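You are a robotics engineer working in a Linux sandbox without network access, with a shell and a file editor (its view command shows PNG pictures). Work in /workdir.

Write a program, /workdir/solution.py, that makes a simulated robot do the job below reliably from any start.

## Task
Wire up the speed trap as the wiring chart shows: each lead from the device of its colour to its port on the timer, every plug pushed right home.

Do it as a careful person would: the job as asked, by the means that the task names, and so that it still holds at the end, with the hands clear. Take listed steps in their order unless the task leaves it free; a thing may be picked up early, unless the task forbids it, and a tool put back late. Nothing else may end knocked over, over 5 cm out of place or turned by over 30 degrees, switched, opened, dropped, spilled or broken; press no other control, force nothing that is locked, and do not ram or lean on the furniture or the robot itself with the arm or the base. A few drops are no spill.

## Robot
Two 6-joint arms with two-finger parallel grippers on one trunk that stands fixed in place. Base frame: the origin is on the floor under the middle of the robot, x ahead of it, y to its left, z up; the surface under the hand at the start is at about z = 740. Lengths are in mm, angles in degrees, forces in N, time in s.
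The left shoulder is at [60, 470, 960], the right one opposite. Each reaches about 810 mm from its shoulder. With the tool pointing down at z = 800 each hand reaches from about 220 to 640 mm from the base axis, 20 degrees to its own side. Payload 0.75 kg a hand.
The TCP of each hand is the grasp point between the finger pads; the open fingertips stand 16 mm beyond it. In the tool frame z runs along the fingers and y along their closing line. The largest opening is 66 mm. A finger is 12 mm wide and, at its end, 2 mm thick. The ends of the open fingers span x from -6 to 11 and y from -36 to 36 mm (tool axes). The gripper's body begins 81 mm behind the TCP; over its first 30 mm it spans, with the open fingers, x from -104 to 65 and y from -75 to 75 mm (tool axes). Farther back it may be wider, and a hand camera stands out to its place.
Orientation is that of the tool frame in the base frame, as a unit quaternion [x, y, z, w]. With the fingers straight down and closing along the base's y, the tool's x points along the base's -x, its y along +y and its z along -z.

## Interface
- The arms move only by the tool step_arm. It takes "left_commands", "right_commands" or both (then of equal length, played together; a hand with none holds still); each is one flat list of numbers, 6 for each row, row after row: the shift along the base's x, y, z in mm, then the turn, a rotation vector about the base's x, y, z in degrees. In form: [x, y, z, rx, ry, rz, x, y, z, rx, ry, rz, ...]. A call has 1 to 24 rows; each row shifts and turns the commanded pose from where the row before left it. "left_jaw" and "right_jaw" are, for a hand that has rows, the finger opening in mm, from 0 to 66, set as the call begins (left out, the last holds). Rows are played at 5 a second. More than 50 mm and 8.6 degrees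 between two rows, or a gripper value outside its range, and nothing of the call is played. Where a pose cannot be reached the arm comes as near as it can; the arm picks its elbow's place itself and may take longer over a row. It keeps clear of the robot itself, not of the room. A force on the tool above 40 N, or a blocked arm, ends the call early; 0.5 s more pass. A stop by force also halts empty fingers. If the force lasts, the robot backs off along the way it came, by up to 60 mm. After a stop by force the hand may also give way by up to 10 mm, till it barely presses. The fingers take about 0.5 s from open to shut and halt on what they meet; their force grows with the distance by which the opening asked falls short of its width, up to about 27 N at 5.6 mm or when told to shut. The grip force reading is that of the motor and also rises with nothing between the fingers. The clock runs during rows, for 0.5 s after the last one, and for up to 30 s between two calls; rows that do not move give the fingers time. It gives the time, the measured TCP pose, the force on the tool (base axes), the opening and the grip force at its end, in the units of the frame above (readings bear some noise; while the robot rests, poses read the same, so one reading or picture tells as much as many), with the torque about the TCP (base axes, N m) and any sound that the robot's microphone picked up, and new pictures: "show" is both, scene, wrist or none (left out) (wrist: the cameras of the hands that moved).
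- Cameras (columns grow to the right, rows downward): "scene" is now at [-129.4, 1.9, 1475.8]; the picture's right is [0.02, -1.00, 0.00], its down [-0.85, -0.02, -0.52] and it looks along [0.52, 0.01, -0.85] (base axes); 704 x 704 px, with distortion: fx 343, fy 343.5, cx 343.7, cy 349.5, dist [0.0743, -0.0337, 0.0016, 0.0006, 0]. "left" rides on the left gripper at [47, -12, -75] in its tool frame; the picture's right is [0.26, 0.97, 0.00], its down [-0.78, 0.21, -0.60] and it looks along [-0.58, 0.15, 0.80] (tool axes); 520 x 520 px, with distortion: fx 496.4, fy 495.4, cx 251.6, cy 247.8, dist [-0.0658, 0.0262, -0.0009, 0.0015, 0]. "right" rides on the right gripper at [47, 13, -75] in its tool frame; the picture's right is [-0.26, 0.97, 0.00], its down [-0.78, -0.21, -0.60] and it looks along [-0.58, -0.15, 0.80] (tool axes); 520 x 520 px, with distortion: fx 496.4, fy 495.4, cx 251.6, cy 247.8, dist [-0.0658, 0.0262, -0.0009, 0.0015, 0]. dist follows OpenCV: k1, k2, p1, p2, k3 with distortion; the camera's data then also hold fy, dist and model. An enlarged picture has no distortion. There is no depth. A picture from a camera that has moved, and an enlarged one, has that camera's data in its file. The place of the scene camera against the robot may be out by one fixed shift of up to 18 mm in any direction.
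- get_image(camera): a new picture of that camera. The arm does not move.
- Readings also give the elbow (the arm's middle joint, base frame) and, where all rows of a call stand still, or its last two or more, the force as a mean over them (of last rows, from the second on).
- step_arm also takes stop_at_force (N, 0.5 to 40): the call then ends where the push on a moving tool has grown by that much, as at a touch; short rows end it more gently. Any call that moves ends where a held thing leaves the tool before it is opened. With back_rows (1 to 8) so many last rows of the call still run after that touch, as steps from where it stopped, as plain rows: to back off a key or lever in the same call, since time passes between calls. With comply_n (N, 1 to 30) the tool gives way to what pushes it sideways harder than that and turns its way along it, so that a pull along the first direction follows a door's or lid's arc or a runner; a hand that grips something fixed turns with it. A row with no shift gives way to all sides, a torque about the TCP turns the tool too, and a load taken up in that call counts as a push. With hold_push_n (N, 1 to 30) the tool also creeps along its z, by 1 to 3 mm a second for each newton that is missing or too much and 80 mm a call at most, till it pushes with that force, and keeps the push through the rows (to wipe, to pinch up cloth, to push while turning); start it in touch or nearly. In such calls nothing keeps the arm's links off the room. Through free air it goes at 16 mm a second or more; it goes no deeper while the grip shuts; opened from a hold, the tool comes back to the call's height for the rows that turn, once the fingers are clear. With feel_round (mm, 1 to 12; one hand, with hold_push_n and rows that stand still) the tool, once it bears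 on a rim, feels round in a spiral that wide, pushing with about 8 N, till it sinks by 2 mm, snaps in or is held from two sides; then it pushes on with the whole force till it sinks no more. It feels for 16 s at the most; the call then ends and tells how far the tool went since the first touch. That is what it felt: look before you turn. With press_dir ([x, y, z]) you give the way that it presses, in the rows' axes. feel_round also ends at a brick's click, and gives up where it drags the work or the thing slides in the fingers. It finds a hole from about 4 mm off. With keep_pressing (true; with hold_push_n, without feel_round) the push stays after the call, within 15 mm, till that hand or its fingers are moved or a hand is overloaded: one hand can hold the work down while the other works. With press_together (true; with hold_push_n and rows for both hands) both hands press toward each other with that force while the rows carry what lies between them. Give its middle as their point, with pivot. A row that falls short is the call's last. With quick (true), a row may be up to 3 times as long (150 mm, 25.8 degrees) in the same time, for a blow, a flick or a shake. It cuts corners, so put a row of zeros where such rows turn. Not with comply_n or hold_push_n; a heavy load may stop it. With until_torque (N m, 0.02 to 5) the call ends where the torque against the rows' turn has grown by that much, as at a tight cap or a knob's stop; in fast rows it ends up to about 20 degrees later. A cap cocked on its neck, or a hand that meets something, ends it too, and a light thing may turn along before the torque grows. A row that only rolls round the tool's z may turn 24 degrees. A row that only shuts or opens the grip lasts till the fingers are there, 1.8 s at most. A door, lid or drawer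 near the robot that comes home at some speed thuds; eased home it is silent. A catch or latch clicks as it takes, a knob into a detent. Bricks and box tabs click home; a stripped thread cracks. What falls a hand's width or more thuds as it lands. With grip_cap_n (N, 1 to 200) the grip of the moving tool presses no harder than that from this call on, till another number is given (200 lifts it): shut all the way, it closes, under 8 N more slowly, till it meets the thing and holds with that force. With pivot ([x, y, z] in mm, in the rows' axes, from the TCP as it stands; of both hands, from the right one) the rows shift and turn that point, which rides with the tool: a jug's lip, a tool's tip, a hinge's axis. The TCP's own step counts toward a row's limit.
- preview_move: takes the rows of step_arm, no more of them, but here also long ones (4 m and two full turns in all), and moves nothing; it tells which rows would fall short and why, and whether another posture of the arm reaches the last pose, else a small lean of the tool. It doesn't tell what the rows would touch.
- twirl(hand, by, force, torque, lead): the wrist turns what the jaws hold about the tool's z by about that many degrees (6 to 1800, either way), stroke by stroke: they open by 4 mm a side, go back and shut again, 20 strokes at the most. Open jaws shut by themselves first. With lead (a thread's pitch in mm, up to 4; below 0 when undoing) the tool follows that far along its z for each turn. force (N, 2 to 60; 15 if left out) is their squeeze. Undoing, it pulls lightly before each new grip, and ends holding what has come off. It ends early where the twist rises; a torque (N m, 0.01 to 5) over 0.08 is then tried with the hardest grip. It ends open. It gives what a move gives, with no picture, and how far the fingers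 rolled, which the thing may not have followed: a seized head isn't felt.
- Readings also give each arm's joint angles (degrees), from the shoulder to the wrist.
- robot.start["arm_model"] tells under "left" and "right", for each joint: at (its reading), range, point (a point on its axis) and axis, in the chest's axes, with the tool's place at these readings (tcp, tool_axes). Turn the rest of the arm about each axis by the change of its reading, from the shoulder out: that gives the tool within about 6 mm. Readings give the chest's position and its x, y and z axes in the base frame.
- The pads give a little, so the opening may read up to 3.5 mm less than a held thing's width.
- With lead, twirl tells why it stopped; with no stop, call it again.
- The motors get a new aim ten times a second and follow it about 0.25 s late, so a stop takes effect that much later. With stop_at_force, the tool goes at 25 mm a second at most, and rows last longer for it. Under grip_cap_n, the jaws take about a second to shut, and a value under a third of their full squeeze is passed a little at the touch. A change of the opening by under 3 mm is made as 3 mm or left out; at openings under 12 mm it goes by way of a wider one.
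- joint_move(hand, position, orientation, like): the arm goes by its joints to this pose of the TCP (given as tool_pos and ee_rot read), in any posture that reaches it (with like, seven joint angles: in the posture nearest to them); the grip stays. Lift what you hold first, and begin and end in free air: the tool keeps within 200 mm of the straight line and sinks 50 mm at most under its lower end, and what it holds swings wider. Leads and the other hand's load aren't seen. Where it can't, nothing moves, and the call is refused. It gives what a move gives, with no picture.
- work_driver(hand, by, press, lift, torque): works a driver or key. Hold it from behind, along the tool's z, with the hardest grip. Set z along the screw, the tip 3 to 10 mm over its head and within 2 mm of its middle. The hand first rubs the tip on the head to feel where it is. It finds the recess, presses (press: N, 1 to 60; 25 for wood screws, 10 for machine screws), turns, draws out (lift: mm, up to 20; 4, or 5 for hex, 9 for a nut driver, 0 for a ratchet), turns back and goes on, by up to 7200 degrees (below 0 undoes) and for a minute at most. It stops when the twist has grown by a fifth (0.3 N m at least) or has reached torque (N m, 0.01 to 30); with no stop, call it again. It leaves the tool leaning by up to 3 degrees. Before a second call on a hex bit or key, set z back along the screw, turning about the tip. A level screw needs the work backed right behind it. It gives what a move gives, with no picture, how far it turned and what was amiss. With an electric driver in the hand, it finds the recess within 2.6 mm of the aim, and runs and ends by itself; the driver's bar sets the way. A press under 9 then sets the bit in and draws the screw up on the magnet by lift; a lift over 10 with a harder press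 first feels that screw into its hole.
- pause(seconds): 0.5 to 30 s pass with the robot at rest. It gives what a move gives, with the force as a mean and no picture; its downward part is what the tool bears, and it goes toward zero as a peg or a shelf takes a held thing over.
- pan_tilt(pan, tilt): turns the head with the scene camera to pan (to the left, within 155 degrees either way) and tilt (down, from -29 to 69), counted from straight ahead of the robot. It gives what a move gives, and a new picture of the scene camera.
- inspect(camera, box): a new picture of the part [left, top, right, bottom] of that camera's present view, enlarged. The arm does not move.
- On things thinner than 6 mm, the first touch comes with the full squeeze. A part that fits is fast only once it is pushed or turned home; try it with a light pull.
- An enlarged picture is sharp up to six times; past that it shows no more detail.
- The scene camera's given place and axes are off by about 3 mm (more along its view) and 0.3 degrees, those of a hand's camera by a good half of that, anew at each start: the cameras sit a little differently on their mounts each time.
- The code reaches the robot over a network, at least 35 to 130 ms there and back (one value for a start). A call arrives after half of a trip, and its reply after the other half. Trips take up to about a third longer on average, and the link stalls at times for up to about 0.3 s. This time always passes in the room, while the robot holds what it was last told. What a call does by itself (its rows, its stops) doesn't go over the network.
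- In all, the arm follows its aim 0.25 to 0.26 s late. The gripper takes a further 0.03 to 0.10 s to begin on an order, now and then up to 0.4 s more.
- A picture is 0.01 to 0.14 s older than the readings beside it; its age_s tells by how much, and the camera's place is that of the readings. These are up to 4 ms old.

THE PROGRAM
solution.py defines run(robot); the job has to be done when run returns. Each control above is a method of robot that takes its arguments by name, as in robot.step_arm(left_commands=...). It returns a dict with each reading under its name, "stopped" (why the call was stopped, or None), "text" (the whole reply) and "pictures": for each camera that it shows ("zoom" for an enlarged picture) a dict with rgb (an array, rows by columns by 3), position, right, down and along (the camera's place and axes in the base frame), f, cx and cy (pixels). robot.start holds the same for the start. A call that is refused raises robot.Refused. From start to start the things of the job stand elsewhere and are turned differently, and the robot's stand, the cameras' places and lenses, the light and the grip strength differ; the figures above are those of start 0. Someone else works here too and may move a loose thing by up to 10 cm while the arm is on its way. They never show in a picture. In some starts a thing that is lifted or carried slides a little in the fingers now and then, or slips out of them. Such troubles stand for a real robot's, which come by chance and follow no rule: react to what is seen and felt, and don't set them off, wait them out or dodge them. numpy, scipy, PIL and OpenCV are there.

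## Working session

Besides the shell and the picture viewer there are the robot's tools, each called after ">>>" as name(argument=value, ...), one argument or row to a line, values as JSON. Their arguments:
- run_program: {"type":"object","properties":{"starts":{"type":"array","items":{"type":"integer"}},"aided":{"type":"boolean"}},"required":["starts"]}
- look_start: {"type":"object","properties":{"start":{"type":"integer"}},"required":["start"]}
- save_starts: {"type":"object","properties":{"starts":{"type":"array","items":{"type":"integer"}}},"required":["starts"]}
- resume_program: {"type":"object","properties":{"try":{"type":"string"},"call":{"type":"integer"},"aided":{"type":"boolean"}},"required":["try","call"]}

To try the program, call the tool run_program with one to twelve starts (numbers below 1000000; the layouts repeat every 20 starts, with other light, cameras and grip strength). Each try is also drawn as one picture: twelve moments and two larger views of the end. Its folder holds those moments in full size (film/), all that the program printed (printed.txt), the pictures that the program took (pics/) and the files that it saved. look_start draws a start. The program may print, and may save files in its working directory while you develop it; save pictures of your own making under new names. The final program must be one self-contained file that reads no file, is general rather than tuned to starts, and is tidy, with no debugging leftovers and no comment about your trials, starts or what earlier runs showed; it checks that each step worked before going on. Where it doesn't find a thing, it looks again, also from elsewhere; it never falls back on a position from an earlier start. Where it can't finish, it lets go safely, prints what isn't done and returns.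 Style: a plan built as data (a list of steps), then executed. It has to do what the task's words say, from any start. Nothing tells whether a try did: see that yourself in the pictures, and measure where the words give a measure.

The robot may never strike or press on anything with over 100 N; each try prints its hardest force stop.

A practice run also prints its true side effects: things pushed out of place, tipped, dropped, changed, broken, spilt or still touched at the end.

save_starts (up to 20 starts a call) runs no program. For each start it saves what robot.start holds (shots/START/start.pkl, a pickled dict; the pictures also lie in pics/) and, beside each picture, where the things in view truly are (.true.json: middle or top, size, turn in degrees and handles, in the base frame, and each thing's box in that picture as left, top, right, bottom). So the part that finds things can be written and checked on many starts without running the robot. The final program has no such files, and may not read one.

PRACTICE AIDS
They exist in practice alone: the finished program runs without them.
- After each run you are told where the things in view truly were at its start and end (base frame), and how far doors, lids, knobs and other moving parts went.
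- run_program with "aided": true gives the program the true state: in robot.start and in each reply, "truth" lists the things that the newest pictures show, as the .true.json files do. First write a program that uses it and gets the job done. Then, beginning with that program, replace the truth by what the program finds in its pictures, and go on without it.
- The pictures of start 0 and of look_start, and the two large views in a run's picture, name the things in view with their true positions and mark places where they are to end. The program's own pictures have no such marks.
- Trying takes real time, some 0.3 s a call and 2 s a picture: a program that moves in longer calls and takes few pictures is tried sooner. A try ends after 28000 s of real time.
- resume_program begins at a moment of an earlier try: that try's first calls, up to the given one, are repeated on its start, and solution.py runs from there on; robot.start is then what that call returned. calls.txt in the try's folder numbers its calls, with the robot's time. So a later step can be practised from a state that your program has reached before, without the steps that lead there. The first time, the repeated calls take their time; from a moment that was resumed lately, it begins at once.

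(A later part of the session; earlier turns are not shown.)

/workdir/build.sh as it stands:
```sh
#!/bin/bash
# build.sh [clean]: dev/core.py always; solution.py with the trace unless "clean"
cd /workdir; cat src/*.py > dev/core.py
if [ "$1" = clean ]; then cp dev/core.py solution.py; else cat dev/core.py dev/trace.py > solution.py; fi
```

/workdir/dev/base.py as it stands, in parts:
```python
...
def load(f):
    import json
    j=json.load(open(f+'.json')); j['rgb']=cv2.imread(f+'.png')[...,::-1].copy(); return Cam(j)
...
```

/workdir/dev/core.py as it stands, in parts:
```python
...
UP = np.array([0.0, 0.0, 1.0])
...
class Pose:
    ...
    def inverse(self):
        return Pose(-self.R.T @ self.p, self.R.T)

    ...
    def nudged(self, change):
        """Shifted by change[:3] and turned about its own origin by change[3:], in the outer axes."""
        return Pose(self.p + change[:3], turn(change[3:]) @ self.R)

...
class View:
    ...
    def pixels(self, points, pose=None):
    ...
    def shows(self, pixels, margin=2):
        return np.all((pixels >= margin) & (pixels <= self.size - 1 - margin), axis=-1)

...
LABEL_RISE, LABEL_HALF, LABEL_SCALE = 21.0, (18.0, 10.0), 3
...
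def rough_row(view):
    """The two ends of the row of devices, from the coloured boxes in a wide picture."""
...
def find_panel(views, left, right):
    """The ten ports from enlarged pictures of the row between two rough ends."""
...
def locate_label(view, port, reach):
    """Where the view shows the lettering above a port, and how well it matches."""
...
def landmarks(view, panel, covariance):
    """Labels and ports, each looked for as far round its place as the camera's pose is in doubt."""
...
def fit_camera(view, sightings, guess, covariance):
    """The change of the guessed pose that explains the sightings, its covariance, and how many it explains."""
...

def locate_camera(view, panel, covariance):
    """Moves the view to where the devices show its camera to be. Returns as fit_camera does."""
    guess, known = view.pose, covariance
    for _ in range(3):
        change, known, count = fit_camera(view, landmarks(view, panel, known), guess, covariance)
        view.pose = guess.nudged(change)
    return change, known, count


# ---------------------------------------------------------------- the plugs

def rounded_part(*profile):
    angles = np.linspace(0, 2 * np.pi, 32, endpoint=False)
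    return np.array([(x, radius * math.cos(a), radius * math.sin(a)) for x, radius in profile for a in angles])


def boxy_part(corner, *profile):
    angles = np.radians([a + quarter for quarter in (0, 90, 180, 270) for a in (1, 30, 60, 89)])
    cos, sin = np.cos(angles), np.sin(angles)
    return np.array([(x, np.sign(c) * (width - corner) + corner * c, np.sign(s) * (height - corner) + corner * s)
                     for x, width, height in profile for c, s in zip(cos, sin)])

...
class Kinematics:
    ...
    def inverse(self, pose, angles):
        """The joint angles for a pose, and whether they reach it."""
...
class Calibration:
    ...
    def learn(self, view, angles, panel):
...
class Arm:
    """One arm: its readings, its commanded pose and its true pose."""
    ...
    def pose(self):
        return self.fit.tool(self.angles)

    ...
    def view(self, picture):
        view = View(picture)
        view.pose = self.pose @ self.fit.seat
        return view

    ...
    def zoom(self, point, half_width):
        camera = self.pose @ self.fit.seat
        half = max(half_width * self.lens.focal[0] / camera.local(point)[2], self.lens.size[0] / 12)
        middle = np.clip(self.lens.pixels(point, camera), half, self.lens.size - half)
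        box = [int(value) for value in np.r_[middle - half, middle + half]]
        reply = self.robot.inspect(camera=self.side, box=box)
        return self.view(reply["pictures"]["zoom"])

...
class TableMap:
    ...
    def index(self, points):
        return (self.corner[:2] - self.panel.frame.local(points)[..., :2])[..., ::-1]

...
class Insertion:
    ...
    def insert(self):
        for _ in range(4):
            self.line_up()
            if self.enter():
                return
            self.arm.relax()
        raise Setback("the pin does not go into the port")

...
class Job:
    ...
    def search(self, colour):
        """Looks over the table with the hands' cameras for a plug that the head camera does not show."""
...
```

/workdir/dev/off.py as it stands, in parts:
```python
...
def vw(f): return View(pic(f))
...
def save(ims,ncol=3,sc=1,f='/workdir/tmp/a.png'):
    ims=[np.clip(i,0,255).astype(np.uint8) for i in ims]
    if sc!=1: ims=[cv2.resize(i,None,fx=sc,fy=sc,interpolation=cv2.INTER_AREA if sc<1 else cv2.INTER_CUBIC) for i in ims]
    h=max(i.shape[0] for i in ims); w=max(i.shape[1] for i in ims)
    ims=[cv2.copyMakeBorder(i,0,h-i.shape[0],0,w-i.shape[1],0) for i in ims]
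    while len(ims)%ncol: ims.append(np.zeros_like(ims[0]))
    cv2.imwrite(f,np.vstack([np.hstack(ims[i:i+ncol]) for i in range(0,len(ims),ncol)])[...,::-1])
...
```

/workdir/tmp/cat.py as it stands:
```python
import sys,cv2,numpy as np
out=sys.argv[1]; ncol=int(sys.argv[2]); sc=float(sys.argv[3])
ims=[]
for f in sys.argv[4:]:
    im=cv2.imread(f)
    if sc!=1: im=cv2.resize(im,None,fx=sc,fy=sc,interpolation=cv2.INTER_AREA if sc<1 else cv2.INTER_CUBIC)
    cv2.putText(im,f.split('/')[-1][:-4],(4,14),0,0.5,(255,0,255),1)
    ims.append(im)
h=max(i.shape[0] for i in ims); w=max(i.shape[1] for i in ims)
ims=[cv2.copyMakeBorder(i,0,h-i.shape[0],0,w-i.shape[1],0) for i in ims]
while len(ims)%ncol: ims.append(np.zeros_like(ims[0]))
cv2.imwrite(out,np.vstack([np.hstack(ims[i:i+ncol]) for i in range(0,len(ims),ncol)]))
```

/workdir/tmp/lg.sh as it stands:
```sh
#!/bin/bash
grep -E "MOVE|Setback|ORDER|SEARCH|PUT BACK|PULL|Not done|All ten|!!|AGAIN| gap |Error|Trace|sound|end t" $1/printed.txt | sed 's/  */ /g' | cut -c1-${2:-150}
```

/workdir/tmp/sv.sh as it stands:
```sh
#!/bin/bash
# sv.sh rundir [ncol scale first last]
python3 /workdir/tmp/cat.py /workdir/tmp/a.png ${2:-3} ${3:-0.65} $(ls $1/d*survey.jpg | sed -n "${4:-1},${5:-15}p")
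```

View /workdir/tmp/a.png

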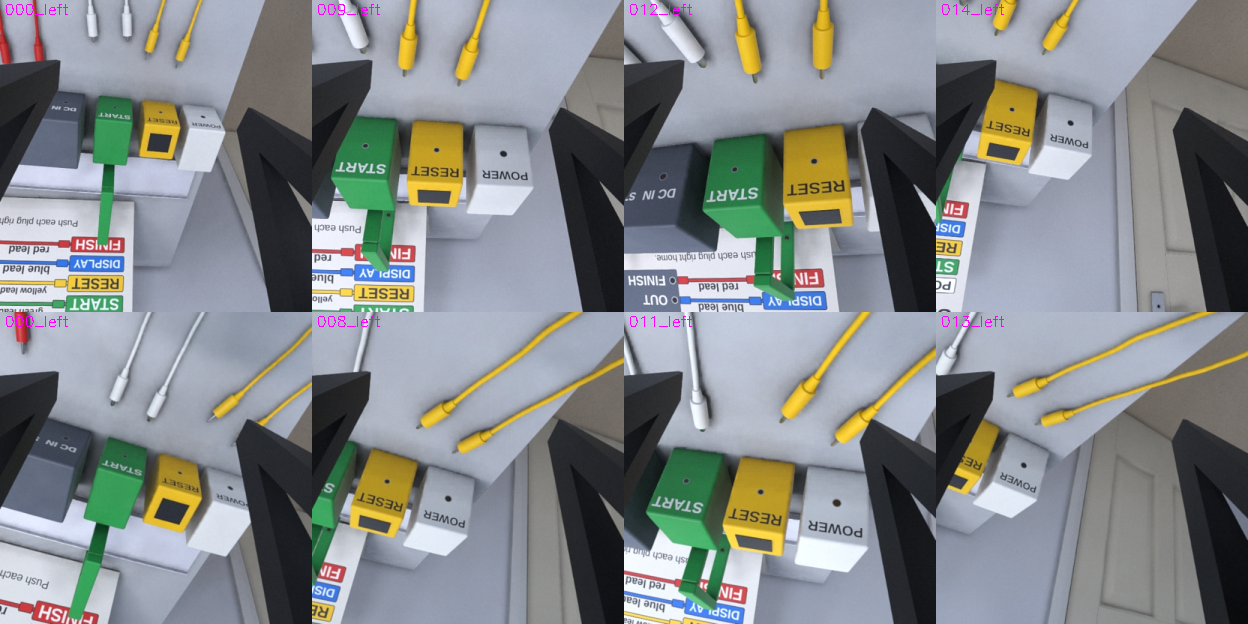

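```bash
cd /workdir/tmp && cat > t24.py <<'E'
import sys; sys.path.insert(0,'/workdir/dev')
import off, glob, numpy as np, cv2
from core import *
ims=[]
for s in (9,12):
    d=f'/workdir/runs/026_start{s}'
    sc=sorted(glob.glob(d+'/pics/*scene.png'))[1]
    l,r=rough_row(off.vw(sc)); pn=find_panel([off.vw(f) for f in sorted(glob.glob(d+'/pics/*zoom.png'))[:3]],l,r)
    print(s,pn.frame.p,pn.yaw,pn.span)
    for f in sorted(glob.glob(d+'/pics/*left.png'))[:4]:
        v=off.vw(f); im=v.rgb.astype(np.uint8).copy()
        for port in pn.ports.values():
            px=v.pixels(port.frame.p)
            if v.shows(px,-150):
                spot,q=locate_label(v,port,100)
                spot2,q2=locate_label(v,port,48)
                print('  ',f[-12:],port.name,(spot-port.frame.p-LABEL_RISE*UP).round(0),round(q,2),round(q2,2))
                cv2.circle(im,px.astype(int).tolist(),5,(255,0,255),2)
        ims.append(im)
off.save(ims,4,0.6)
E
python3 t24.py; grep -h learn ../runs/026_start*/printed.txt | sed 's/  */ /g' | awk '$1<14' | cut -c1-120; grep -h learn ../runs/025_start*/printed.txt | sed 's/  */ /g' | awk '$1<14' | cut -c1-120
```

```text
9 [519.59  93.42 746.47] -0.20844504702861855 [np.float64(-245.92650069274498), np.float64(288.08634454355064)]
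   000_left.png timer DC IN [ -0.  -7. -26.] 0.41 0.41
   000_left.png POWER [  0.  44. -80.] 0.24 0.16
   000_left.png timer START [ 0. 54.  7.] 0.28 0.26
   000_left.png START [ -0.  -2. -43.] 0.34 0.34
   000_left.png timer RESET [  0.  55. -23.] 0.25 0.17
   000_left.png RESET [  0.  84. -75.] 0.21 0.18
   000_left.png timer OUT [  0.  57. -83.] 0.26 0.1
   000_left.png timer FINISH [  0.  97. -81.] 0.17 -1.0
   009_left.png timer DC IN [  0.  71. -25.] 0.31 -0.02
   009_left.png POWER [  0.  50. -30.] 0.3 0.28
   009_left.png timer START [  0.  88. -70.] 0.14 -1.0
   009_left.png START [ 0. 16. -5.] 0.54 0.54
   009_left.png RESET [  0.  73. -26.] 0.37 0.25
   012_left.png timer DC IN [ 0. 21.  9.] 0.38 0.38
   012_left.png POWER [ -0. -38. -10.] 0.24 0.24
   012_left.png timer START [ 0. 70.  8.] 0.3 0.19
   012_left.png START [ 0. 18.  1.] 0.55 0.55
   012_left.png timer RESET [  0.  99. -47.] 0.22 -1.0
   012_left.png RESET [ 0.  0. -9.] 0.23 0.23
   012_left.png timer OUT [  0.  99. -95.] 0.11 -1.0
   014_left.png timer DC IN [  0.  96. -98.] 0.12 -1.0
   014_left.png POWER [  0.  49. -38.] 0.3 0.28
   014_left.png START [ 0. 67. 65.] 0.27 0.23
   014_left.png RESET [  0.  72. -34.] 0.33 0.27
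12 [496.    54.51 740.46] -0.3439622231621655 [np.float64(-245.80938063798183), np.float64(288.21386253250967)]
   000_left.png timer DC IN [ 0.  2. 28.] 0.4 0.4
   000_left.png POWER [ -0. -71.  44.] 0.26 0.23
   000_left.png timer START [ 0. 59. 28.] 0.3 0.26
   000_left.png START [ -0. -31.  33.] 0.4 0.4
   000_left.png timer RESET [ 0. 65. 26.] 0.28 0.15
   000_left.png RESET [ -0. -17.  46.] 0.24 0.25
   000_left.png timer OUT [ 1. 93. 24.] 0.26 -1.0
   008_left.png timer DC IN [ 1. 94. 52.] 0.27 -0.02
   008_left.png POWER [ -0. -33.  22.] 0.34 0.34
   008_left.png timer START [  1.  99. -43.] 0.17 -1.0
   008_left.png START [ 0. 11. 15.] 0.28 0.28
   008_left.png RESET [ -0. -29.  15.] 0.4 0.4
   011_left.png timer DC IN [ 0. 46. 43.] 0.35 0.35
   011_left.png POWER [ -0. -31.  11.] 0.4 0.4
   011_left.png timer START [ 1. 91.  4.] 0.32 0.1
   011_left.png START [ -0. -29.  -1.] 0.58 0.58
   011_left.png timer RESET [  1. 100. -60.] 0.23 -1.0
   011_left.png RESET [ -0. -29.   5.] 0.47 0.47
   013_left.png timer DC IN [  1.  96. -62.] 0.16 -1.0
   013_left.png POWER [ -0. -44.  28.] 0.34 0.34
   013_left.png START [  1.  93. -31.] 0.29 0.18
   013_left.png RESET [ -0. -29.  24.] 0.39 0.39
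 9.3 learn 5 [-0.07 0.03 0.2 0.93 -0.04 -0.61 -2.16 10.33 0.76]
 9.4 learn 4 [-0.79 -0.1 -0.06 0.38 0.85 1.63 3.8 5.05 4.88]
 8.9 learn 0 [0. 0. 0. 0. 0. 0. 0. 0. 0.]
 10.9 learn 0 [0. 0. 0. 0. 0. 0. 0. 0. 0.]
 13.5 learn 0 [0. 0. 0. 0. 0. 0. 0. 0. 0.]
 9.4 learn 6 [ 0.26 0.02 0.3 -0.68 0.09 -1.43 -7.72 9. -0.43]
 9.1 learn 5 [ -0.21 0.22 -0.23 -2.88 1.08 -0.17 14.71 -11.38 -3. ]
 13.9 learn 4 [-1.39 0.28 0.27 1.35 1.11 0.65 11.1 -9.95 -3.95]
 9.5 learn 6 [ 0.49 -0.17 -0.32 2.81 -2.33 0.6 0.27 -8.28 -0.32]
 9.7 learn 6 [ 0.03 -0.27 -0.21 0.34 -1.27 0.82 -2.65 0.39 1.11]
 9.6 learn 0 [0. 0. 0. 0. 0. 0. 0. 0. 0.]
 11.5 learn 0 [0. 0. 0. 0. 0. 0. 0. 0. 0.]
 9.6 learn 5 [-0.31 0.32 0.03 -0.91 0.94 -1.05 14.91 -2. -3.08]
 9.4 learn 5 [-0.07 0.02 0.2 0.98 -0.07 -0.62 -2.28 10.54 0.86]
 9.6 learn 4 [-0.77 -0.1 -0.05 0.33 0.84 1.57 3.59 5.25 4.87]
 9.4 learn 5 [-0.17 0.37 0.08 0.03 1.47 -0.6 10.6 -6.97 -1.28]
 9.9 learn 5 [ 0.51 -0.17 -0.32 2.72 -2.3 0.61 -0.05 -8.53 -0.38]
 8.6 learn 6 [ 0.49 0.15 -0.23 -2.99 0.56 -1.23 6.04 -17.28 -1.21]
 13.4 learn 4 [ -0.91 -0.09 0.06 2.91 -0.16 2.35 1.84 -10.23 -1.39]
 9.0 learn 6 [ 0.35 -0.14 -0.07 -2.95 -0.21 -1.27 -3.66 0.25 1.81]
 13.6 learn 4 [ 0. 0.02 -0.03 1.03 0.23 0.69 -1.13 3.52 0.71]
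 9.3 learn 6 [-0.2 0.05 -0.05 -2.32 0.15 -0.86 7.31 2.1 -3.23]
 13.8 learn 4 [-0.27 0.12 -0.03 0.96 -0.4 0.13 6.57 2.44 -3.85]
 9.1 learn 6 [ 0.42 0.26 0.34 -0.88 1.76 -1.75 -6.12 -0.96 3.4 ]
 9.5 learn 6 [ 0.02 -0.27 -0.22 0.38 -1.29 0.87 -2.64 0.48 1.07]
```

View /workdir/tmp/a.png

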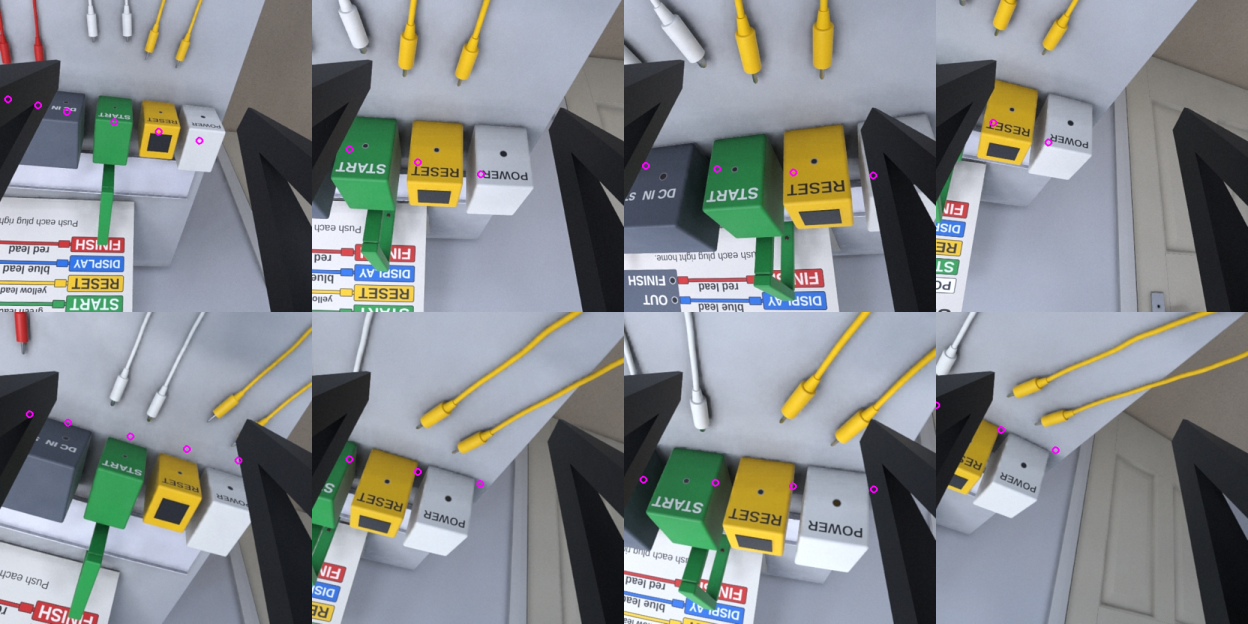

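```bash
cd /workdir && python3 - <<'E'
p='src/d_locate.py'; s=open(p).read()
old=s[s.index('def locate_camera('):]
new='''def locate_camera(view, panel, covariance):
    """Moves the view to where the devices show its camera to be. Returns as fit_camera does.
    Labels do not match from a pose that is far out, so other likely poses are tried as well."""
    guess, found = view.pose, []
    draws = 1.5 * np.random.default_rng(0).multivariate_normal(np.zeros(6), covariance, 40)
    for change in [np.zeros(6), *draws]:
        view.pose, known = guess.nudged(change), covariance
        for _ in range(4):
            change, known, count = fit_camera(view, landmarks(view, panel, known), guess, covariance)
            view.pose = guess.nudged(change)
            if count == 0:
                break
        found.append((change, known, count))
        if count >= 4 or np.trace(covariance[3:, 3:]) < 2:
            break
    change, known, count = max(found, key=lambda fit: fit[2])
    view.pose = guess.nudged(change)
    return change, known, count


'''
s=s.replace(old,new); open(p,'w').write(s)
E
./build.sh; cd tmp; cat > t25.py <<'E'
import sys; sys.path.insert(0,'/workdir/dev')
import off, glob, numpy as np, cv2, pickle, time, core
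from core import *
class Rb: pass
ims=[]
N=[0]; old=core.landmarks
def lm(*a): N[0]+=1; return old(*a)
core.landmarks=lm
for s in (9,12):
    d=f'/workdir/runs/026_start{s}'
    sc=sorted(glob.glob(d+'/pics/*scene.png'))[1]
    l,r=rough_row(off.vw(sc)); pn=find_panel([off.vw(f) for f in sorted(glob.glob(d+'/pics/*zoom.png'))[:3]],l,r)
    rb=Rb(); rb.start=pickle.load(open(f'/workdir/shots/{s}/start.pkl','rb'))
    for f in sorted(glob.glob(d+'/pics/*left.png'))[1:4]:
        arm=Arm(rb,'left'); v=off.vw(f); im=v.rgb.astype(np.uint8).copy()
        tool=v.pose@(arm.read.inverse()@arm.lens.pose).inverse()
        arm.angles=arm.chain.inverse(tool,arm.resting_angles)[0]
        v.pose=arm.pose@arm.fit.seat; t0=time.time(); N[0]=0
        n=arm.fit.learn(v,arm.angles,pn)
        print(s,f[-12:],n,arm.fit.mean[:9],N[0],'%.1f'%(time.time()-t0))
        for port in pn.ports.values(): cv2.circle(im,v.pixels(port.frame.p).astype(int).tolist(),7,(255,0,255),1)
        ims.append(im)
off.save(ims,3,0.6)
E
python3 t25.py; grep -h learn ../runs/026_start*/printed.txt | sed 's/  */ /g' | awk '{print $3}' | sort | uniq -c
```

```text
9 009_left.png 6 [ 0.42  0.3  -0.1  -4.91  1.07 -3.68 16.14 -6.89  0.58] 8 0.7
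9 012_left.png 6 [ 0.56  0.23 -0.18 -4.93  0.94 -3.57 16.31 -7.2   0.73] 11 1.3
9 014_left.png 4 [ 0.46  0.35  0.02 -4.79  0.84 -4.02 13.96 -5.46  0.26] 25 2.0
12 008_left.png 4 [-0.69 -0.04  0.17  4.38  0.18  2.73 -3.39  8.51  0.65] 6 0.4
12 011_left.png 6 [-0.72 -0.09  0.19  4.1  -0.35  2.58 -4.95 13.33  0.65] 5 0.5
12 013_left.png 2 [-0.49 -0.07  0.2   3.88  0.33  2.42 -7.66  8.65 -1.25] 53 3.8
     26 0
     51 1
      1 10
    109 2
     28 3
     37 4
     26 5
     45 6
     24 7
      5 8
      4 9
```

```bash
cd /workdir && tmp/lg.sh runs/026_start17 170 | head -60; echo; tmp/lg.sh runs/026_start17 170 | grep -c MOVE
```

```text
 17.4 MOVE unhook red FINISH left tilt 18 roll 0.0 (-47 7 9) grip 18/-0 (6.5, 6.5) cost 0.0 burden 0.0 to (-59 -90 -21)
 47.2 ORDER ['timer DC IN', 'POWER', 'timer RESET', 'RESET', 'START', 'timer START', 'FINISH', 'timer FINISH', 'DISPLAY', 'timer OUT'] {('white', 'yellow'), ('green', 're
 47.2 MOVE plug white timer DC IN left tilt 18 roll 0 (-78 108 6) grip 18/0 (6.5, 6.5) cost 0.0 burden 0.0 
 121.8 MOVE plug white POWER left tilt 12 roll 0 (-74 152 15) grip 18/-0 (6.5, 6.5) cost 0.0 burden 0.0 
 193.3 MOVE plug yellow timer RESET left tilt 18 roll 0 (-38 204 31) grip 18/-0 (6.5, 6.5) cost 0.0 burden 0.0 
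 269.4 MOVE plug yellow RESET left tilt 12 roll 0 (-55 252 36) grip 16/0 (2.8, 6.5) cost 7.0 burden 0.0 
 329.2 MOVE plug green START left tilt 18 roll 0 (-54 -76 -28) grip 18/-0 (6.5, 2.8) cost 5.7 burden 0.0 
 390.3 MOVE shift red timer FINISH left tilt 18 roll 0.0 (-47 55 5) grip 16/-0 (3.8, 6.5) cost 4.3 burden 0.0 to (-100 -9 -30)
 418.6 MOVE plug green timer START left tilt 18 roll 0 (-85 -114 -62) grip 16/-0 (5, 6.5) cost 3.3 burden 1.0 
 496.1 MOVE plug red FINISH left tilt 18 roll -20 (-60 -92 -26) grip 18/0 (6.5, 6.5) cost 0.0 burden 0.0 
 567.1 !! stopped left stopped in row 5 (left hand): the arm was blocked; the commanded pose [ 3.4 -4.1 4.1]
 576.9 MOVE relay red timer FINISH left tilt 18 roll 0.0 (-82 17 -31) grip 16/0 (6.5, 6.5) cost 1.3 burden 52.0 drag (-112 -15 -30)
 604.0 MOVE relay red timer FINISH left tilt 18 roll 0.0 (-86 43 21) grip 18/-0 (3.8, 2.8) cost 10.0 burden 45.6 drag (-112 -21 -0)
 632.4 MOVE relay red timer FINISH left tilt 18 roll 0.0 (-101 -5 11) grip 48/-0 (6.5, 6.5) cost 10.0 burden 22.3 drag (-100 -33 -0)
 658.3 MOVE plug red timer FINISH left tilt 25 roll 0 (-101 -31 1) grip 18/0 (6.5, 6.5) cost 0.0 burden 0.0 
 738.2 MOVE plug blue DISPLAY right tilt 18 roll 0 (-92 -233 28) grip 18/0 (6.5, 6.5) cost 0.0 burden 0.0 
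 812.3 MOVE relay blue timer OUT right tilt 18 roll 0.0 (-113 -192 24) grip 18/-0 (6.5, 6.5) cost 0.0 burden 0.0 to (-124 -201 -30)
 845.1 MOVE relay blue timer OUT right tilt 18 roll 0.0 (-102 -167 21) grip 34/-0 (5, 6.5) cost 6.7 burden 29.6 drag (-94 -195 -0)
Setback in 'plug the blue lead into timer OUT': the right hand has missed the blue plug
 868.3 MOVE relay blue timer OUT right tilt 18 roll 0.0 (-97 -147 37) grip 48/-0 (6.5, 6.5) cost 10.1 burden 60.7 drag (-106 -189 30)
 896.0 MOVE relay blue timer OUT right tilt 18 roll 0.0 (-109 -189 29) grip 16/0 (6.5, 6.5) cost 1.0 burden 0.0 to (-124 -201 -30)
 931.7 MOVE relay blue timer OUT right tilt 18 roll 0.0 (-104 -167 18) grip 34/0 (6.5, 6.5) cost 6.0 burden 19.2 drag (-100 -195 -0)
 959.4 MOVE relay blue timer OUT right tilt 18 roll 0.0 (-94 -185 11) grip 20/0 (6.5, 6.5) cost 1.0 burden 0.0 to (-112 -219 -45)
 991.6 MOVE relay blue timer OUT right tilt 12 roll 0.0 (-76 -189 -3) grip 18/-0 (6.5, 6.5) cost 0.0 burden 0.0 to (-106 -195 -30)
1020.0 MOVE relay blue timer OUT right tilt 18 roll 0.0 (-85 -173 5) grip 34/-0 (5, 6.5) cost 6.8 burden 2.8 drag (-88 -189 -0)
1047.4 MOVE relay blue timer OUT right tilt 18 roll 0.0 (-85 -186 4) grip 20/-0 (6.5, 6.5) cost 1.0 burden 0.0 to (-88 -219 -60)
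1080.1 MOVE relay blue timer OUT right tilt 25 roll 0.0 (-55 -212 -28) grip 16/0 (6.5, 6.5) cost 1.0 burden 1.5 to (-106 -195 -30)
1108.1 MOVE relay blue timer OUT right tilt 18 roll 0.0 (-83 -173 3) grip 34/-0 (5, 6.5) cost 6.7 burden 3.5 drag (-88 -189 -0)
Setback in 'plug the blue lead into timer OUT': the plug for timer OUT is not home after 9 moves
1137.1 MOVE relay blue timer OUT right tilt 18 roll 0.0 (-84 -188 3) grip 20/0 (6.5, 6.5) cost 1.0 burden 0.0 to (-106 -195 -30)
1167.2 MOVE relay blue timer OUT right tilt 18 roll 0.0 (-85 -175 4) grip 18/-0 (3.8, 6.5) cost 3.3 burden 0.3 to (-106 -195 -30)
1200.2 MOVE relay blue timer OUT right tilt 18 roll 0.0 (-85 -174 4) grip 20/-0 (3.8, 6.5) cost 4.3 burden 0.3 to (-106 -195 -30)
1229.4 MOVE relay blue timer OUT right tilt 32 roll 0.0 (-87 -174 6) grip 20/-0 (3.8, 6.5) cost 3.5 burden 0.3 to (-106 -195 -30)
1262.4 MOVE relay blue timer OUT right tilt 12 roll 0.0 (-88 -168 7) grip 34/0 (6.5, 6.5) cost 6.5 burden 14.0 drag (-112 -219 -45)
1290.7 MOVE relay blue timer OUT right tilt 12 roll 0.0 (-80 -190 -1) grip 18/-0 (6.5, 6.5) cost 0.0 burden 0.0 to (-106 -195 -30)
1322.0 MOVE relay blue timer OUT right tilt 12 roll 0.0 (-87 -174 6) grip 18/0 (3.8, 6.5) cost 2.3 burden 0.2 to (-112 -219 -45)
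1353.4 MOVE relay blue timer OUT right tilt 18 roll 0.0 (-72 -194 -8) grip 20/-0 (6.5, 6.5) cost 1.0 burden 0.0 to (-106 -195 -30)
1383.0 MOVE relay blue timer OUT right tilt 18 roll 0.0 (-88 -171 7) grip 23/-0 (2.8, 6.5) cost 7.9 burden 5.4 to (-94 -219 -60)
Setback in 'plug the blue lead into timer OUT': the plug for timer OUT is not home after 9 moves
1418.2 MOVE relay blue timer OUT right tilt 12 roll 0.0 (-56 -204 -23) grip 18/0 (6.5, 6.5) cost 0.0 burden 0.0 to (-94 -213 -45)
1445.3 MOVE relay blue timer OUT right tilt 12 roll 0.0 (-61 -199 -18) grip 18/0 (6.5, 6.5) cost 0.0 burden 0.0 to (-94 -213 -45)
1475.5 MOVE relay blue timer OUT right tilt 12 roll 0.0 (-64 -194 -14) grip 18/-0 (6.5, 6.5) cost 0.0 burden 0.0 to (-106 -195 -30)
1504.3 MOVE relay blue timer OUT right tilt 18 roll 0.0 (-84 -172 4) grip 20/-0 (2.8, 6.5) cost 6.7 burden 0.3 to (-112 -219 -45)
1534.0 MOVE relay blue timer OUT right tilt 18 roll 0.0 (-74 -194 -7) grip 16/-0 (6.5, 6.5) cost 1.0 burden 0.0 to (-94 -213 -45)
1561.2 MOVE relay blue timer OUT right tilt 18 roll 0.0 (-66 -196 -13) grip 21/0 (6.5, 6.5) cost 1.0 burden 0.0 to (-88 -219 -60)
1590.0 MOVE relay blue timer OUT right tilt 18 roll 0.0 (-54 -212 -29) grip 18/0 (6.5, 6.5) cost 0.0 burden 1.7 to (-88 -219 -60)
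1616.9 MOVE relay blue timer OUT right tilt 12 roll 0.0 (-52 -210 -29) grip 20/0 (6.5, 6.5) cost 1.0 burden 2.6 to (-106 -195 -30)
1643.8 MOVE relay blue timer OUT right tilt 25 roll 0.0 (-85 -176 4) grip 18/0 (5, 6.5) cost 1.7 burden 0.0 to (-106 -195 -30)
Setback in 'plug the blue lead into timer OUT': the plug for timer OUT is not home after 9 moves
1674.9 ORDER ['timer OUT'] set()
1674.9 MOVE relay blue timer OUT right tilt 18 roll 0.0 (-87 -170 6) grip 34/0 (5, 6.5) cost 7.4 burden 5.6 drag (-88 -189 -0)
Setback in 'plug the blue lead into timer OUT': the right hand has missed the blue plug
1698.0 MOVE relay blue timer OUT right tilt 18 roll 0.0 (-82 -160 14) grip 48/0 (5, 6.5) cost 11.2 burden 50.3 drag (-76 -189 -0)
1725.3 MOVE relay blue timer OUT right tilt 18 roll 0.0 (-75 -188 -1) grip 20/-0 (6.5, 6.5) cost 1.0 burden 0.0 to (-94 -213 -45)
1757.1 MOVE relay blue timer OUT right tilt 12 roll 0.0 (-67 -192 -12) grip 18/0 (6.5, 6.5) cost 0.0 burden 0.0 to (-94 -213 -45)
1786.3 MOVE relay blue timer OUT right tilt 12 roll 0.0 (-64 -198 -16) grip 18/-0 (6.5, 6.5) cost 0.0 burden 0.0 to (-94 -213 -45)
1813.1 MOVE relay blue timer OUT right tilt 18 roll 0.0 (-64 -198 -16) grip 20/0 (6.5, 6.5) cost 1.0 burden 0.0 to (-94 -213 -45)
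1840.8 MOVE relay blue timer OUT right tilt 18 roll 0.0 (-67 -195 -13) grip 18/0 (6.5, 6.5) cost 0.0 burden 0.0 to (-94 -213 -45)
1869.2 MOVE relay blue timer OUT right tilt 18 roll 0.0 (-66 -195 -13) grip 18/0 (6.5, 6.5) cost 0.0 burden 0.0 to (-94 -213 -45)
1896.9 MOVE relay blue timer OUT right tilt 12 roll 0.0 (-65 -195 -14) grip 18/0 (6.5, 6.5) cost 0.0 burden 0.0 to (-94 -213 -45)

140
```

```bash
cd /workdir && tmp/sv.sh runs/026_start17 3 0.5 9 20; tmp/lg.sh runs/026_start18 150
```

```text
 16.8 MOVE unhook green START left tilt 18 roll 0.0 (-73 -88 -22) grip 18/0 (6.5, 6.5) cost 0.0 burden 0.0 to (-83 -7 20)
 46.6 MOVE unhook white timer DC IN left tilt 18 roll 0.0 (-102 80 33) grip 18/-0 (6.5, 6.5) cost 0.0 burden 0.0 to (-73 -60 -8)
 77.1 ORDER ['POWER', 'timer DC IN', 'FINISH', 'timer FINISH', 'START', 'timer START', 'timer RESET', 'RESET', 'DISPLAY', 'timer OUT'] {('green', 'whi
 77.1 MOVE shift yellow RESET left tilt 12 roll 0.0 (-66 296 2) grip 18/-0 (6.5, 6.5) cost 0.0 burden 0.0 to (-106 285 0)
 102.9 MOVE shift yellow timer RESET left tilt 12 roll 0.0 (-85 252 1) grip 18/-0 (6.5, 6.5) cost 0.0 burden 0.0 to (-154 261 15)
 129.3 MOVE plug white POWER left tilt 12 roll 0 (-124 122 39) grip 18/0 (6.5, 6.5) cost 0.0 burden 0.0 
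 194.2 MOVE relay white timer DC IN left tilt 0 roll 0.0 (-107 -13 111) grip 23/0 (6.5, 5) cost 4.1 burden 6.4 to (-106 -45 60)
Setback in 'plug the white lead into timer DC IN': the white plug points another way than it seemed
 212.3 MOVE plug white timer DC IN left tilt 18 roll 0 (-92 -49 -70) grip 13/-0 (5, 6.5) cost 5.2 burden 0.0 
 274.7 MOVE relay red FINISH left tilt 18 roll 0.0 (-49 -48 -36) grip 16/0 (6.5, 6.5) cost 1.1 burden 0.0 to (-70 -75 15)
 313.4 MOVE shift green timer START left tilt 18 roll 0.0 (-164 -79 -78) grip 18/-0 (6.5, 6.5) cost 0.0 burden 18.2 drag (-166 -57 -60)
 340.4 MOVE relay red FINISH left tilt 18 roll 0.0 (-68 -91 -11) grip 18/0 (6.5, 6.5) cost 0.0 burden 0.0 to (-82 -99 0)
 369.1 MOVE plug red FINISH right tilt 25 roll 0 (-81 -103 -13) grip 18/-0 (6.5, 6.5) cost 0.0 burden 0.0 
 432.3 MOVE shift green START left tilt 18 roll 0.0 (-106 -69 -49) grip 18/-0 (6.5, 6.5) cost 0.0 burden 0.0 to (-94 -51 0)
 461.2 MOVE plug red timer FINISH left tilt 25 roll -10 (-26 4 22) grip 18/-0 (6.5, 6.5) cost 0.0 burden 0.0 
 522.8 MOVE plug green START left tilt 18 roll 0 (-98 -65 -41) grip 18/-0 (6.5, 6.5) cost 0.0 burden 0.0 
 581.0 MOVE plug green timer START left tilt 18 roll 0 (-174 -37 -79) grip 18/-0 (6.5, 6.5) cost 0.0 burden 1.7 
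 640.6 MOVE plug yellow timer RESET left tilt 18 roll 0 (-156 261 20) grip 18/0 (5, 6.5) cost 1.5 burden 8.0 
 716.7 MOVE plug yellow RESET left tilt 12 roll 0 (-139 283 62) grip 18/-0 (6.5, 6.5) cost 0.1 burden 0.0 
 772.3 MOVE plug blue DISPLAY right tilt 18 roll 0 (-39 -246 -5) grip 18/-0 (6.5, 6.5) cost 0.2 burden 0.0 
 829.5 MOVE relay blue timer OUT right tilt 18 roll 0.0 (-35 -200 -6) grip 18/-0 (6.5, 6.5) cost 0.0 burden 35.7 drag (-64 -189 0)
 855.4 MOVE relay blue timer OUT right tilt 18 roll 0.0 (-60 -183 7) grip 18/0 (6.5, 6.5) cost 0.0 burden 0.0 to (-136 -213 -45)
 892.3 MOVE relay blue timer OUT right tilt 18 roll 0.0 (-99 -178 7) grip 18/0 (6.5, 6.5) cost 0.0 burden 0.0 to (-130 -189 -30)
 925.0 MOVE relay blue timer OUT right tilt 18 roll 0.0 (-113 -165 13) grip 34/-0 (6.5, 6.5) cost 6.0 burden 12.7 drag (-106 -189 0)
 951.3 MOVE relay blue timer OUT right tilt 18 roll 0.0 (-100 -184 4) grip 18/0 (6.5, 6.5) cost 0.0 burden 0.0 to (-124 -207 -45)
 985.2 MOVE relay blue timer OUT right tilt 18 roll 0.0 (-94 -178 -5) grip 18/0 (6.5, 6.5) cost 0.0 burden 0.0 to (-124 -207 -45)
1016.3 MOVE relay blue timer OUT right tilt 18 roll 0.0 (-95 -181 -4) grip 18/0 (6.5, 6.5) cost 0.0 burden 0.0 to (-124 -207 -45)
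1046.7 MOVE relay blue timer OUT right tilt 18 roll 0.0 (-95 -182 -4) grip 18/0 (6.5, 6.5) cost 0.0 burden 0.0 to (-124 -207 -45)
1078.3 MOVE relay blue timer OUT right tilt 18 roll 0.0 (-96 -179 -5) grip 18/-0 (6.5, 6.5) cost 0.0 burden 0.0 to (-124 -207 -45)
Setback in 'plug the blue lead into timer OUT': the plug for timer OUT is not home after 9 moves
1112.0 MOVE relay blue timer OUT right tilt 12 roll 0.0 (-96 -186 -5) grip 18/-0 (6.5, 6.5) cost 0.0 burden 0.0 to (-124 -207 -45)
1142.2 MOVE relay blue timer OUT right tilt 12 roll 0.0 (-94 -183 -6) grip 18/0 (6.5, 6.5) cost 0.0 burden 0.0 to (-130 -189 -30)
1172.7 MOVE relay blue timer OUT right tilt 18 roll 0.0 (-111 -167 7) grip 34/-0 (6.5, 6.5) cost 6.0 burden 7.0 drag (-106 -183 0)
1198.0 MOVE relay blue timer OUT right tilt 18 roll 0.0 (-102 -183 1) grip 18/-0 (6.5, 6.5) cost 0.0 burden 0.0 to (-130 -189 -30)
1228.1 MOVE relay blue timer OUT right tilt 25 roll 0.0 (-114 -168 9) grip 20/-0 (3.8, 6.5) cost 4.5 burden 4.4 to (-130 -189 -30)
1260.0 MOVE relay blue timer OUT right tilt 18 roll 0.0 (-108 -166 5) grip 34/-0 (6.5, 6.5) cost 6.0 burden 9.6 drag (-112 -183 0)
1284.6 MOVE relay blue timer OUT right tilt 25 roll 0.0 (-101 -183 1) grip 18/0 (6.5, 6.5) cost 0.0 burden 0.0 to (-124 -207 -45)
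1314.1 MOVE relay blue timer OUT right tilt 12 roll 0.0 (-96 -180 -7) grip 18/0 (6.5, 6.5) cost 0.0 burden 0.0 to (-124 -207 -45)
1343.5 MOVE relay blue timer OUT right tilt 18 roll 0.0 (-96 -185 -7) grip 18/0 (6.5, 6.5) cost 0.0 burden 0.0 to (-124 -207 -45)
Setback in 'plug the blue lead into timer OUT': the plug for timer OUT is not home after 9 moves
1378.9 MOVE relay blue timer OUT right tilt 25 roll 0.0 (-98 -184 -6) grip 20/-0 (6.5, 6.5) cost 1.0 burden 0.0 to (-118 -213 -60)
1409.5 MOVE relay blue timer OUT right tilt 12 roll 0.0 (-81 -191 -22) grip 20/0 (6.5, 6.5) cost 1.0 burden 0.0 to (-124 -207 -45)
1437.5 MOVE relay blue timer OUT right tilt 25 roll 0.0 (-95 -182 -10) grip 18/-0 (6.5, 6.5) cost 0.0 burden 0.0 to (-124 -207 -45)
1465.3 MOVE relay blue timer OUT right tilt 12 roll 0.0 (-100 -182 -7) grip 18/-0 (6.5, 6.5) cost 0.0 burden 0.0 to (-124 -207 -45)
1495.8 MOVE relay blue timer OUT right tilt 18 roll 0.0 (-96 -185 -10) grip 16/-0 (6.5, 6.5) cost 1.0 burden 0.0 to (-124 -207 -45)
1523.0 MOVE relay blue timer OUT right tilt 12 roll 0.0 (-97 -182 -8) grip 18/0 (6.5, 6.5) cost 0.0 burden 0.0 to (-124 -207 -45)
1551.3 MOVE relay blue timer OUT right tilt 18 roll 0.0 (-97 -184 -8) grip 20/-0 (6.5, 6.5) cost 1.0 burden 0.0 to (-130 -189 -30)
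1579.8 MOVE relay blue timer OUT right tilt 18 roll 0.0 (-116 -167 7) grip 23/0 (3.8, 6.5) cost 5.8 burden 9.6 to (-118 -51 15)
1613.3 MOVE plug blue timer OUT left tilt 18 roll 0 (-118 -51 26) grip 18/-0 (6.5, 6.5) cost 0.0 burden 0.0 
Setback in 'plug the blue lead into timer OUT': the plug for timer OUT is not home after 9 moves
All ten plugs are home.
 end t=1693
```

View /workdir/tmp/a.png

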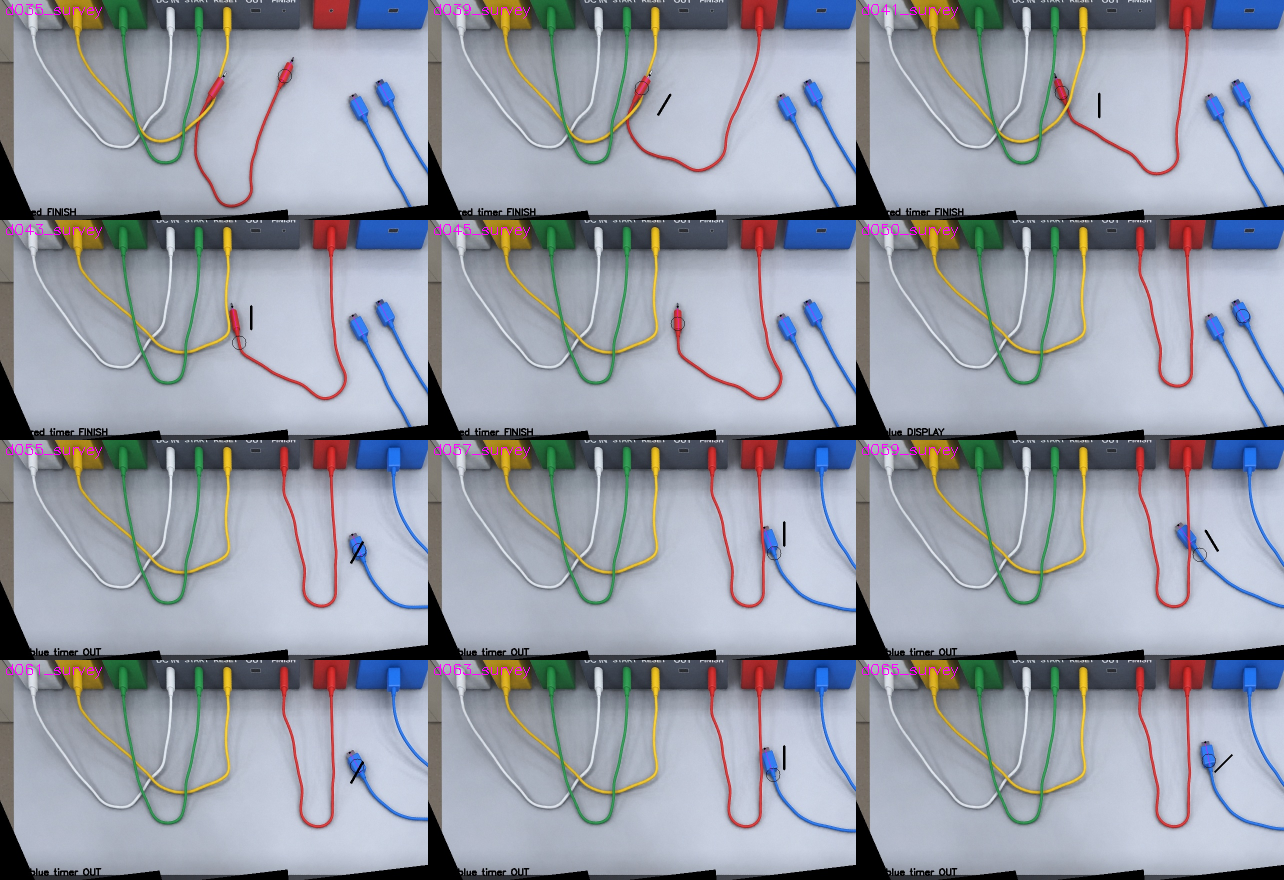

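```bash
cd /workdir && cat > tmp/spring.py <<'E'
import re,glob,sys,numpy as np
pat=re.compile(r'MOVE (\w+) (\w+) ([A-Za-z ]+?) (left|right) tilt (\S+) roll \S+ \((\S+) (\S+) (\S+)\) grip (\S+)/.*?(?:(to|drag) \((\S+) (\S+) (\S+)\))?\s*$')
for f in sorted(glob.glob('runs/02[5-9]_start*/printed.txt')):
    M=[pat.search(l) for l in open(f) if 'MOVE' in l]; seen=0
    for a,b in zip(M,M[1:]):
        if a and b and a[10] and a[3]==b[3] and a[2]==b[2]:
            p=np.array(a.group(6,7,8),float); t=np.array(a.group(11,12,13),float); r=np.array(b.group(6,7,8),float)
            seen+=1
            if seen>7 and ('17' in f or '18' in f) and abs(t[1]-p[1])<60: continue
            print(f[5:16],a[2][:3],a[10][:2],'from',p.astype(int),'to',t.astype(int),'got',r.astype(int),'turned',int(t[2]-p[2]),'dy',int(t[1]-p[1]),'spring',int(r[2]-t[2]))
E
python3 tmp/spring.py | cut -c1-140
```

```text
025_start0/ whi dr from [-77 160  25] to [-76 135   0] got [-72 147  17] turned -25 dy -25 spring 17
025_start0/ red to from [-76  -6 -10] to [-88 -15   0] got [-85 -16  -4] turned 10 dy -9 spring -4
025_start0/ red dr from [-86  36  41] to [-94  15   0] got [-94  29  44] turned -41 dy -21 spring 44
025_start1/ red dr from [-59  18  31] to [-58  -3   0] got [-58   7  17] turned -31 dy -21 spring 17
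025_start1/ blu dr from [ -12 -179  -23] to [ -94 -213    0] got [-117 -200  -10] turned 23 dy -34 spring -10
025_start1/ blu dr from [-117 -200  -10] to [-100 -225    0] got [-117 -197  -15] turned 10 dy -25 spring -15
025_start1/ blu to from [-117 -197  -15] to [-196 -219  -40] got [-112 -190   -5] turned -25 dy -22 spring 35
025_start1/ blu dr from [-112 -190   -5] to [ -64 -201    0] got [ -79 -190    5] turned 5 dy -11 spring 5
025_start1/ blu to from [ -79 -190    5] to [ -82 -135  -20] got [ -87 -136  -13] turned -25 dy 55 spring 7
025_start1/ blu to from [-76 -58  -1] to [-46 -51   0] got [-121 -144  -62] turned 1 dy 7 spring -62
025_start10 whi dr from [-78 172  18] to [-82 141   0] got [-74 156  16] turned -18 dy -31 spring 16
025_start10 red dr from [-91 -19 -72] to [-118  -33    0] got [-138  -58  -52] turned 72 dy -14 spring -52
025_start2/ whi dr from [-84 177  26] to [-82 147   0] got [-76 161  22] turned -26 dy -30 spring 22
025_start2/ red dr from [-89   5  -9] to [-100   -9    0] got [-100  -10   -3] turned 9 dy -14 spring -3
025_start2/ yel dr from [-40 189   7] to [-82 189   0] got [-79 180   0] turned -7 dy 0 spring 0
025_start3/ gre to from [-77 -62  17] to [-88 -52   0] got [-84 -47  16] turned -17 dy 10 spring 16
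025_start3/ gre to from [-44 -96 -24] to [-46 -46   0] got [-45 -50  -8] turned 24 dy 50 spring -8
025_start3/ red dr from [-82 -11   6] to [-46 -40   0] got [-50 -38   1] turned -6 dy -29 spring 1
025_start3/ red dr from [-83  37  40] to [-94  62   0] got [-106   94   50] turned -40 dy 25 spring 50
025_start3/ blu to from [ 0  3 34] to [-112  -10    0] got [-14  -3   3] turned -34 dy -13 spring 3
025_start4/ blu to from [ -78 -162    4] to [ -94 -135    0] got [ -87 -120   33] turned -4 dy 27 spring 33
025_start4/ blu to from [ -87 -120   33] to [ -88 -105    0] got [-86 -90  40] turned -33 dy 15 spring 40
025_start4/ blu to from [-86 -90  40] to [-100  -93    0] got [-97 -79  44] turned -40 dy -3 spring 44
025_start4/ red dr from [-126   53   55] to [-136   27    0] got [-143   49   55] turned -55 dy -26 spring 55
025_start5/ red to from [-63  -8 -21] to [-52   3  20] got [-48  -4   1] turned 41 dy 11 spring -19
025_start5/ gre dr from [-97 -82 -55] to [-100  -57    0] got [-112  -68  -54] turned 55 dy 25 spring -54
025_start6/ red to from [-77 -27 -19] to [-64 -32  -1] got [-61 -37 -10] turned 18 dy -5 spring -9
025_start7/ red to from [-41  -4  -2] to [-52 -33   0] got [-51 -39 -13] turned 2 dy -29 spring -13
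025_start8/ red to from [-53   5 -19] to [-52  -9  20] got [-49 -18 -13] turned 39 dy -14 spring -33
025_start8/ whi to from [-69 -66   6] to [-52 -45   0] got [-63 -43   4] turned -6 dy 21 spring 4
025_start8/ blu to from [ -81 -183   26] to [ -88 -195    0] got [ -78 -179   21] turned -26 dy -12 spring 21
026_start1/ gre to from [-122 -173  -90] to [-196 -189  -45] got [-123 -148   97] turned 45 dy -16 spring 142
026_start1/ blu to from [ -46 -182    9] to [-178 -225  -60] got [-126 -198  -13] turned -69 dy -43 spring 47
026_start1/ gre to from [-133 -173  -91] to [-106  -27    0] got [-134 -149   96] turned 91 dy 146 spring 96
026_start1/ gre dr from [-136 -138   94] to [ -64 -183    0] got [-134 -171  -86] turned -94 dy -45 spring -86
026_start1/ gre dr from [-135 -149   95] to [ -64 -183    0] got [-134 -171  -87] turned -95 dy -34 spring -87
026_start1/ gre dr from [-135 -149   94] to [ -70 -189  -15] got [-134 -171  -87] turned -109 dy -40 spring -72
026_start1/ gre dr from [-135 -146   94] to [ -64 -183    0] got [-134 -171  -87] turned -94 dy -37 spring -87
026_start1/ gre dr from [-135 -145   94] to [ -70 -189  -15] got [-134 -170  -86] turned -109 dy -44 spring -71
026_start1/ gre dr from [-134 -148   92] to [ -70 -189   15] got [-134 -169  -87] turned -77 dy -41 spring -102
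026_start10 whi dr from [-78 172  18] to [-76 141   0] got [-70 152  13] turned -18 dy -31 spring 13
026_start10 yel dr from [-39 185  -4] to [-58 189   0] got [-56 179  -3] turned 4 dy 4 spring -3
026_start17 red dr from [-82  17 -31] to [-112  -15  -30] got [-86  43  21] turned 1 dy -32 spring 51
026_start17 red dr from [-86  43  21] to [-112  -21    0] got [-101   -5   11] turned -21 dy -64 spring 11
026_start17 red dr from [-101   -5   11] to [-100  -33    0] got [-101  -31    1] turned -11 dy -28 spring 1
026_start17 blu to from [-113 -192   24] to [-124 -201  -30] got [-102 -167   21] turned -54 dy -9 spring 51
026_start17 blu dr from [-102 -167   21] to [ -94 -195    0] got [ -97 -147   37] turned -21 dy -28 spring 37
026_start17 blu dr from [ -97 -147   37] to [-106 -189   30] got [-109 -189   29] turned -7 dy -42 spring -1
026_start17 blu to from [-109 -189   29] to [-124 -201  -30] got [-104 -167   18] turned -59 dy -12 spring 48
026_start18 whi to from [-107  -13  111] to [-106  -45   60] got [-92 -49 -70] turned -51 dy -32 spring -130
026_start18 red to from [-68 -91 -11] to [-82 -99   0] got [ -81 -103  -13] turned 11 dy -8 spring -13
026_start18 blu dr from [ -35 -200   -6] to [ -64 -189    0] got [ -60 -183    7] turned 6 dy 11 spring 7
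026_start18 blu to from [ -60 -183    7] to [-136 -213  -45] got [ -99 -178    7] turned -52 dy -30 spring 52
026_start18 blu to from [ -99 -178    7] to [-130 -189  -30] got [-113 -165   13] turned -37 dy -11 spring 43
026_start18 blu dr from [-113 -165   13] to [-106 -189    0] got [-100 -184    4] turned -13 dy -24 spring 4
026_start18 blu to from [-100 -184    4] to [-124 -207  -45] got [ -94 -178   -5] turned -49 dy -23 spring 40
026_start18 blu to from [-116 -167    7] to [-118  -51   15] got [-118  -51   26] turned 8 dy 116 spring 11
026_start3/ gre to from [-77 -62  18] to [-94 -52   0] got [-94 -45  11] turned -18 dy 10 spring 11
026_start3/ blu dr from [ -36 -219  -27] to [ -58 -184  -15] got [ -56 -185  -25] turned 12 dy 35 spring -10
026_start3/ yel dr from [-36 192   9] to [-88 188   0] got [-87 180  -1] turned -9 dy -4 spring -1
026_start8/ whi dr from [-93 170  24] to [-88 135   0] got [-83 158  22] turned -24 dy -35 spring 22
026_start8/ blu to from [ -81 -183   26] to [ -70 -195    0] got [ -65 -182   16] turned -26 dy -12 spring 16
```

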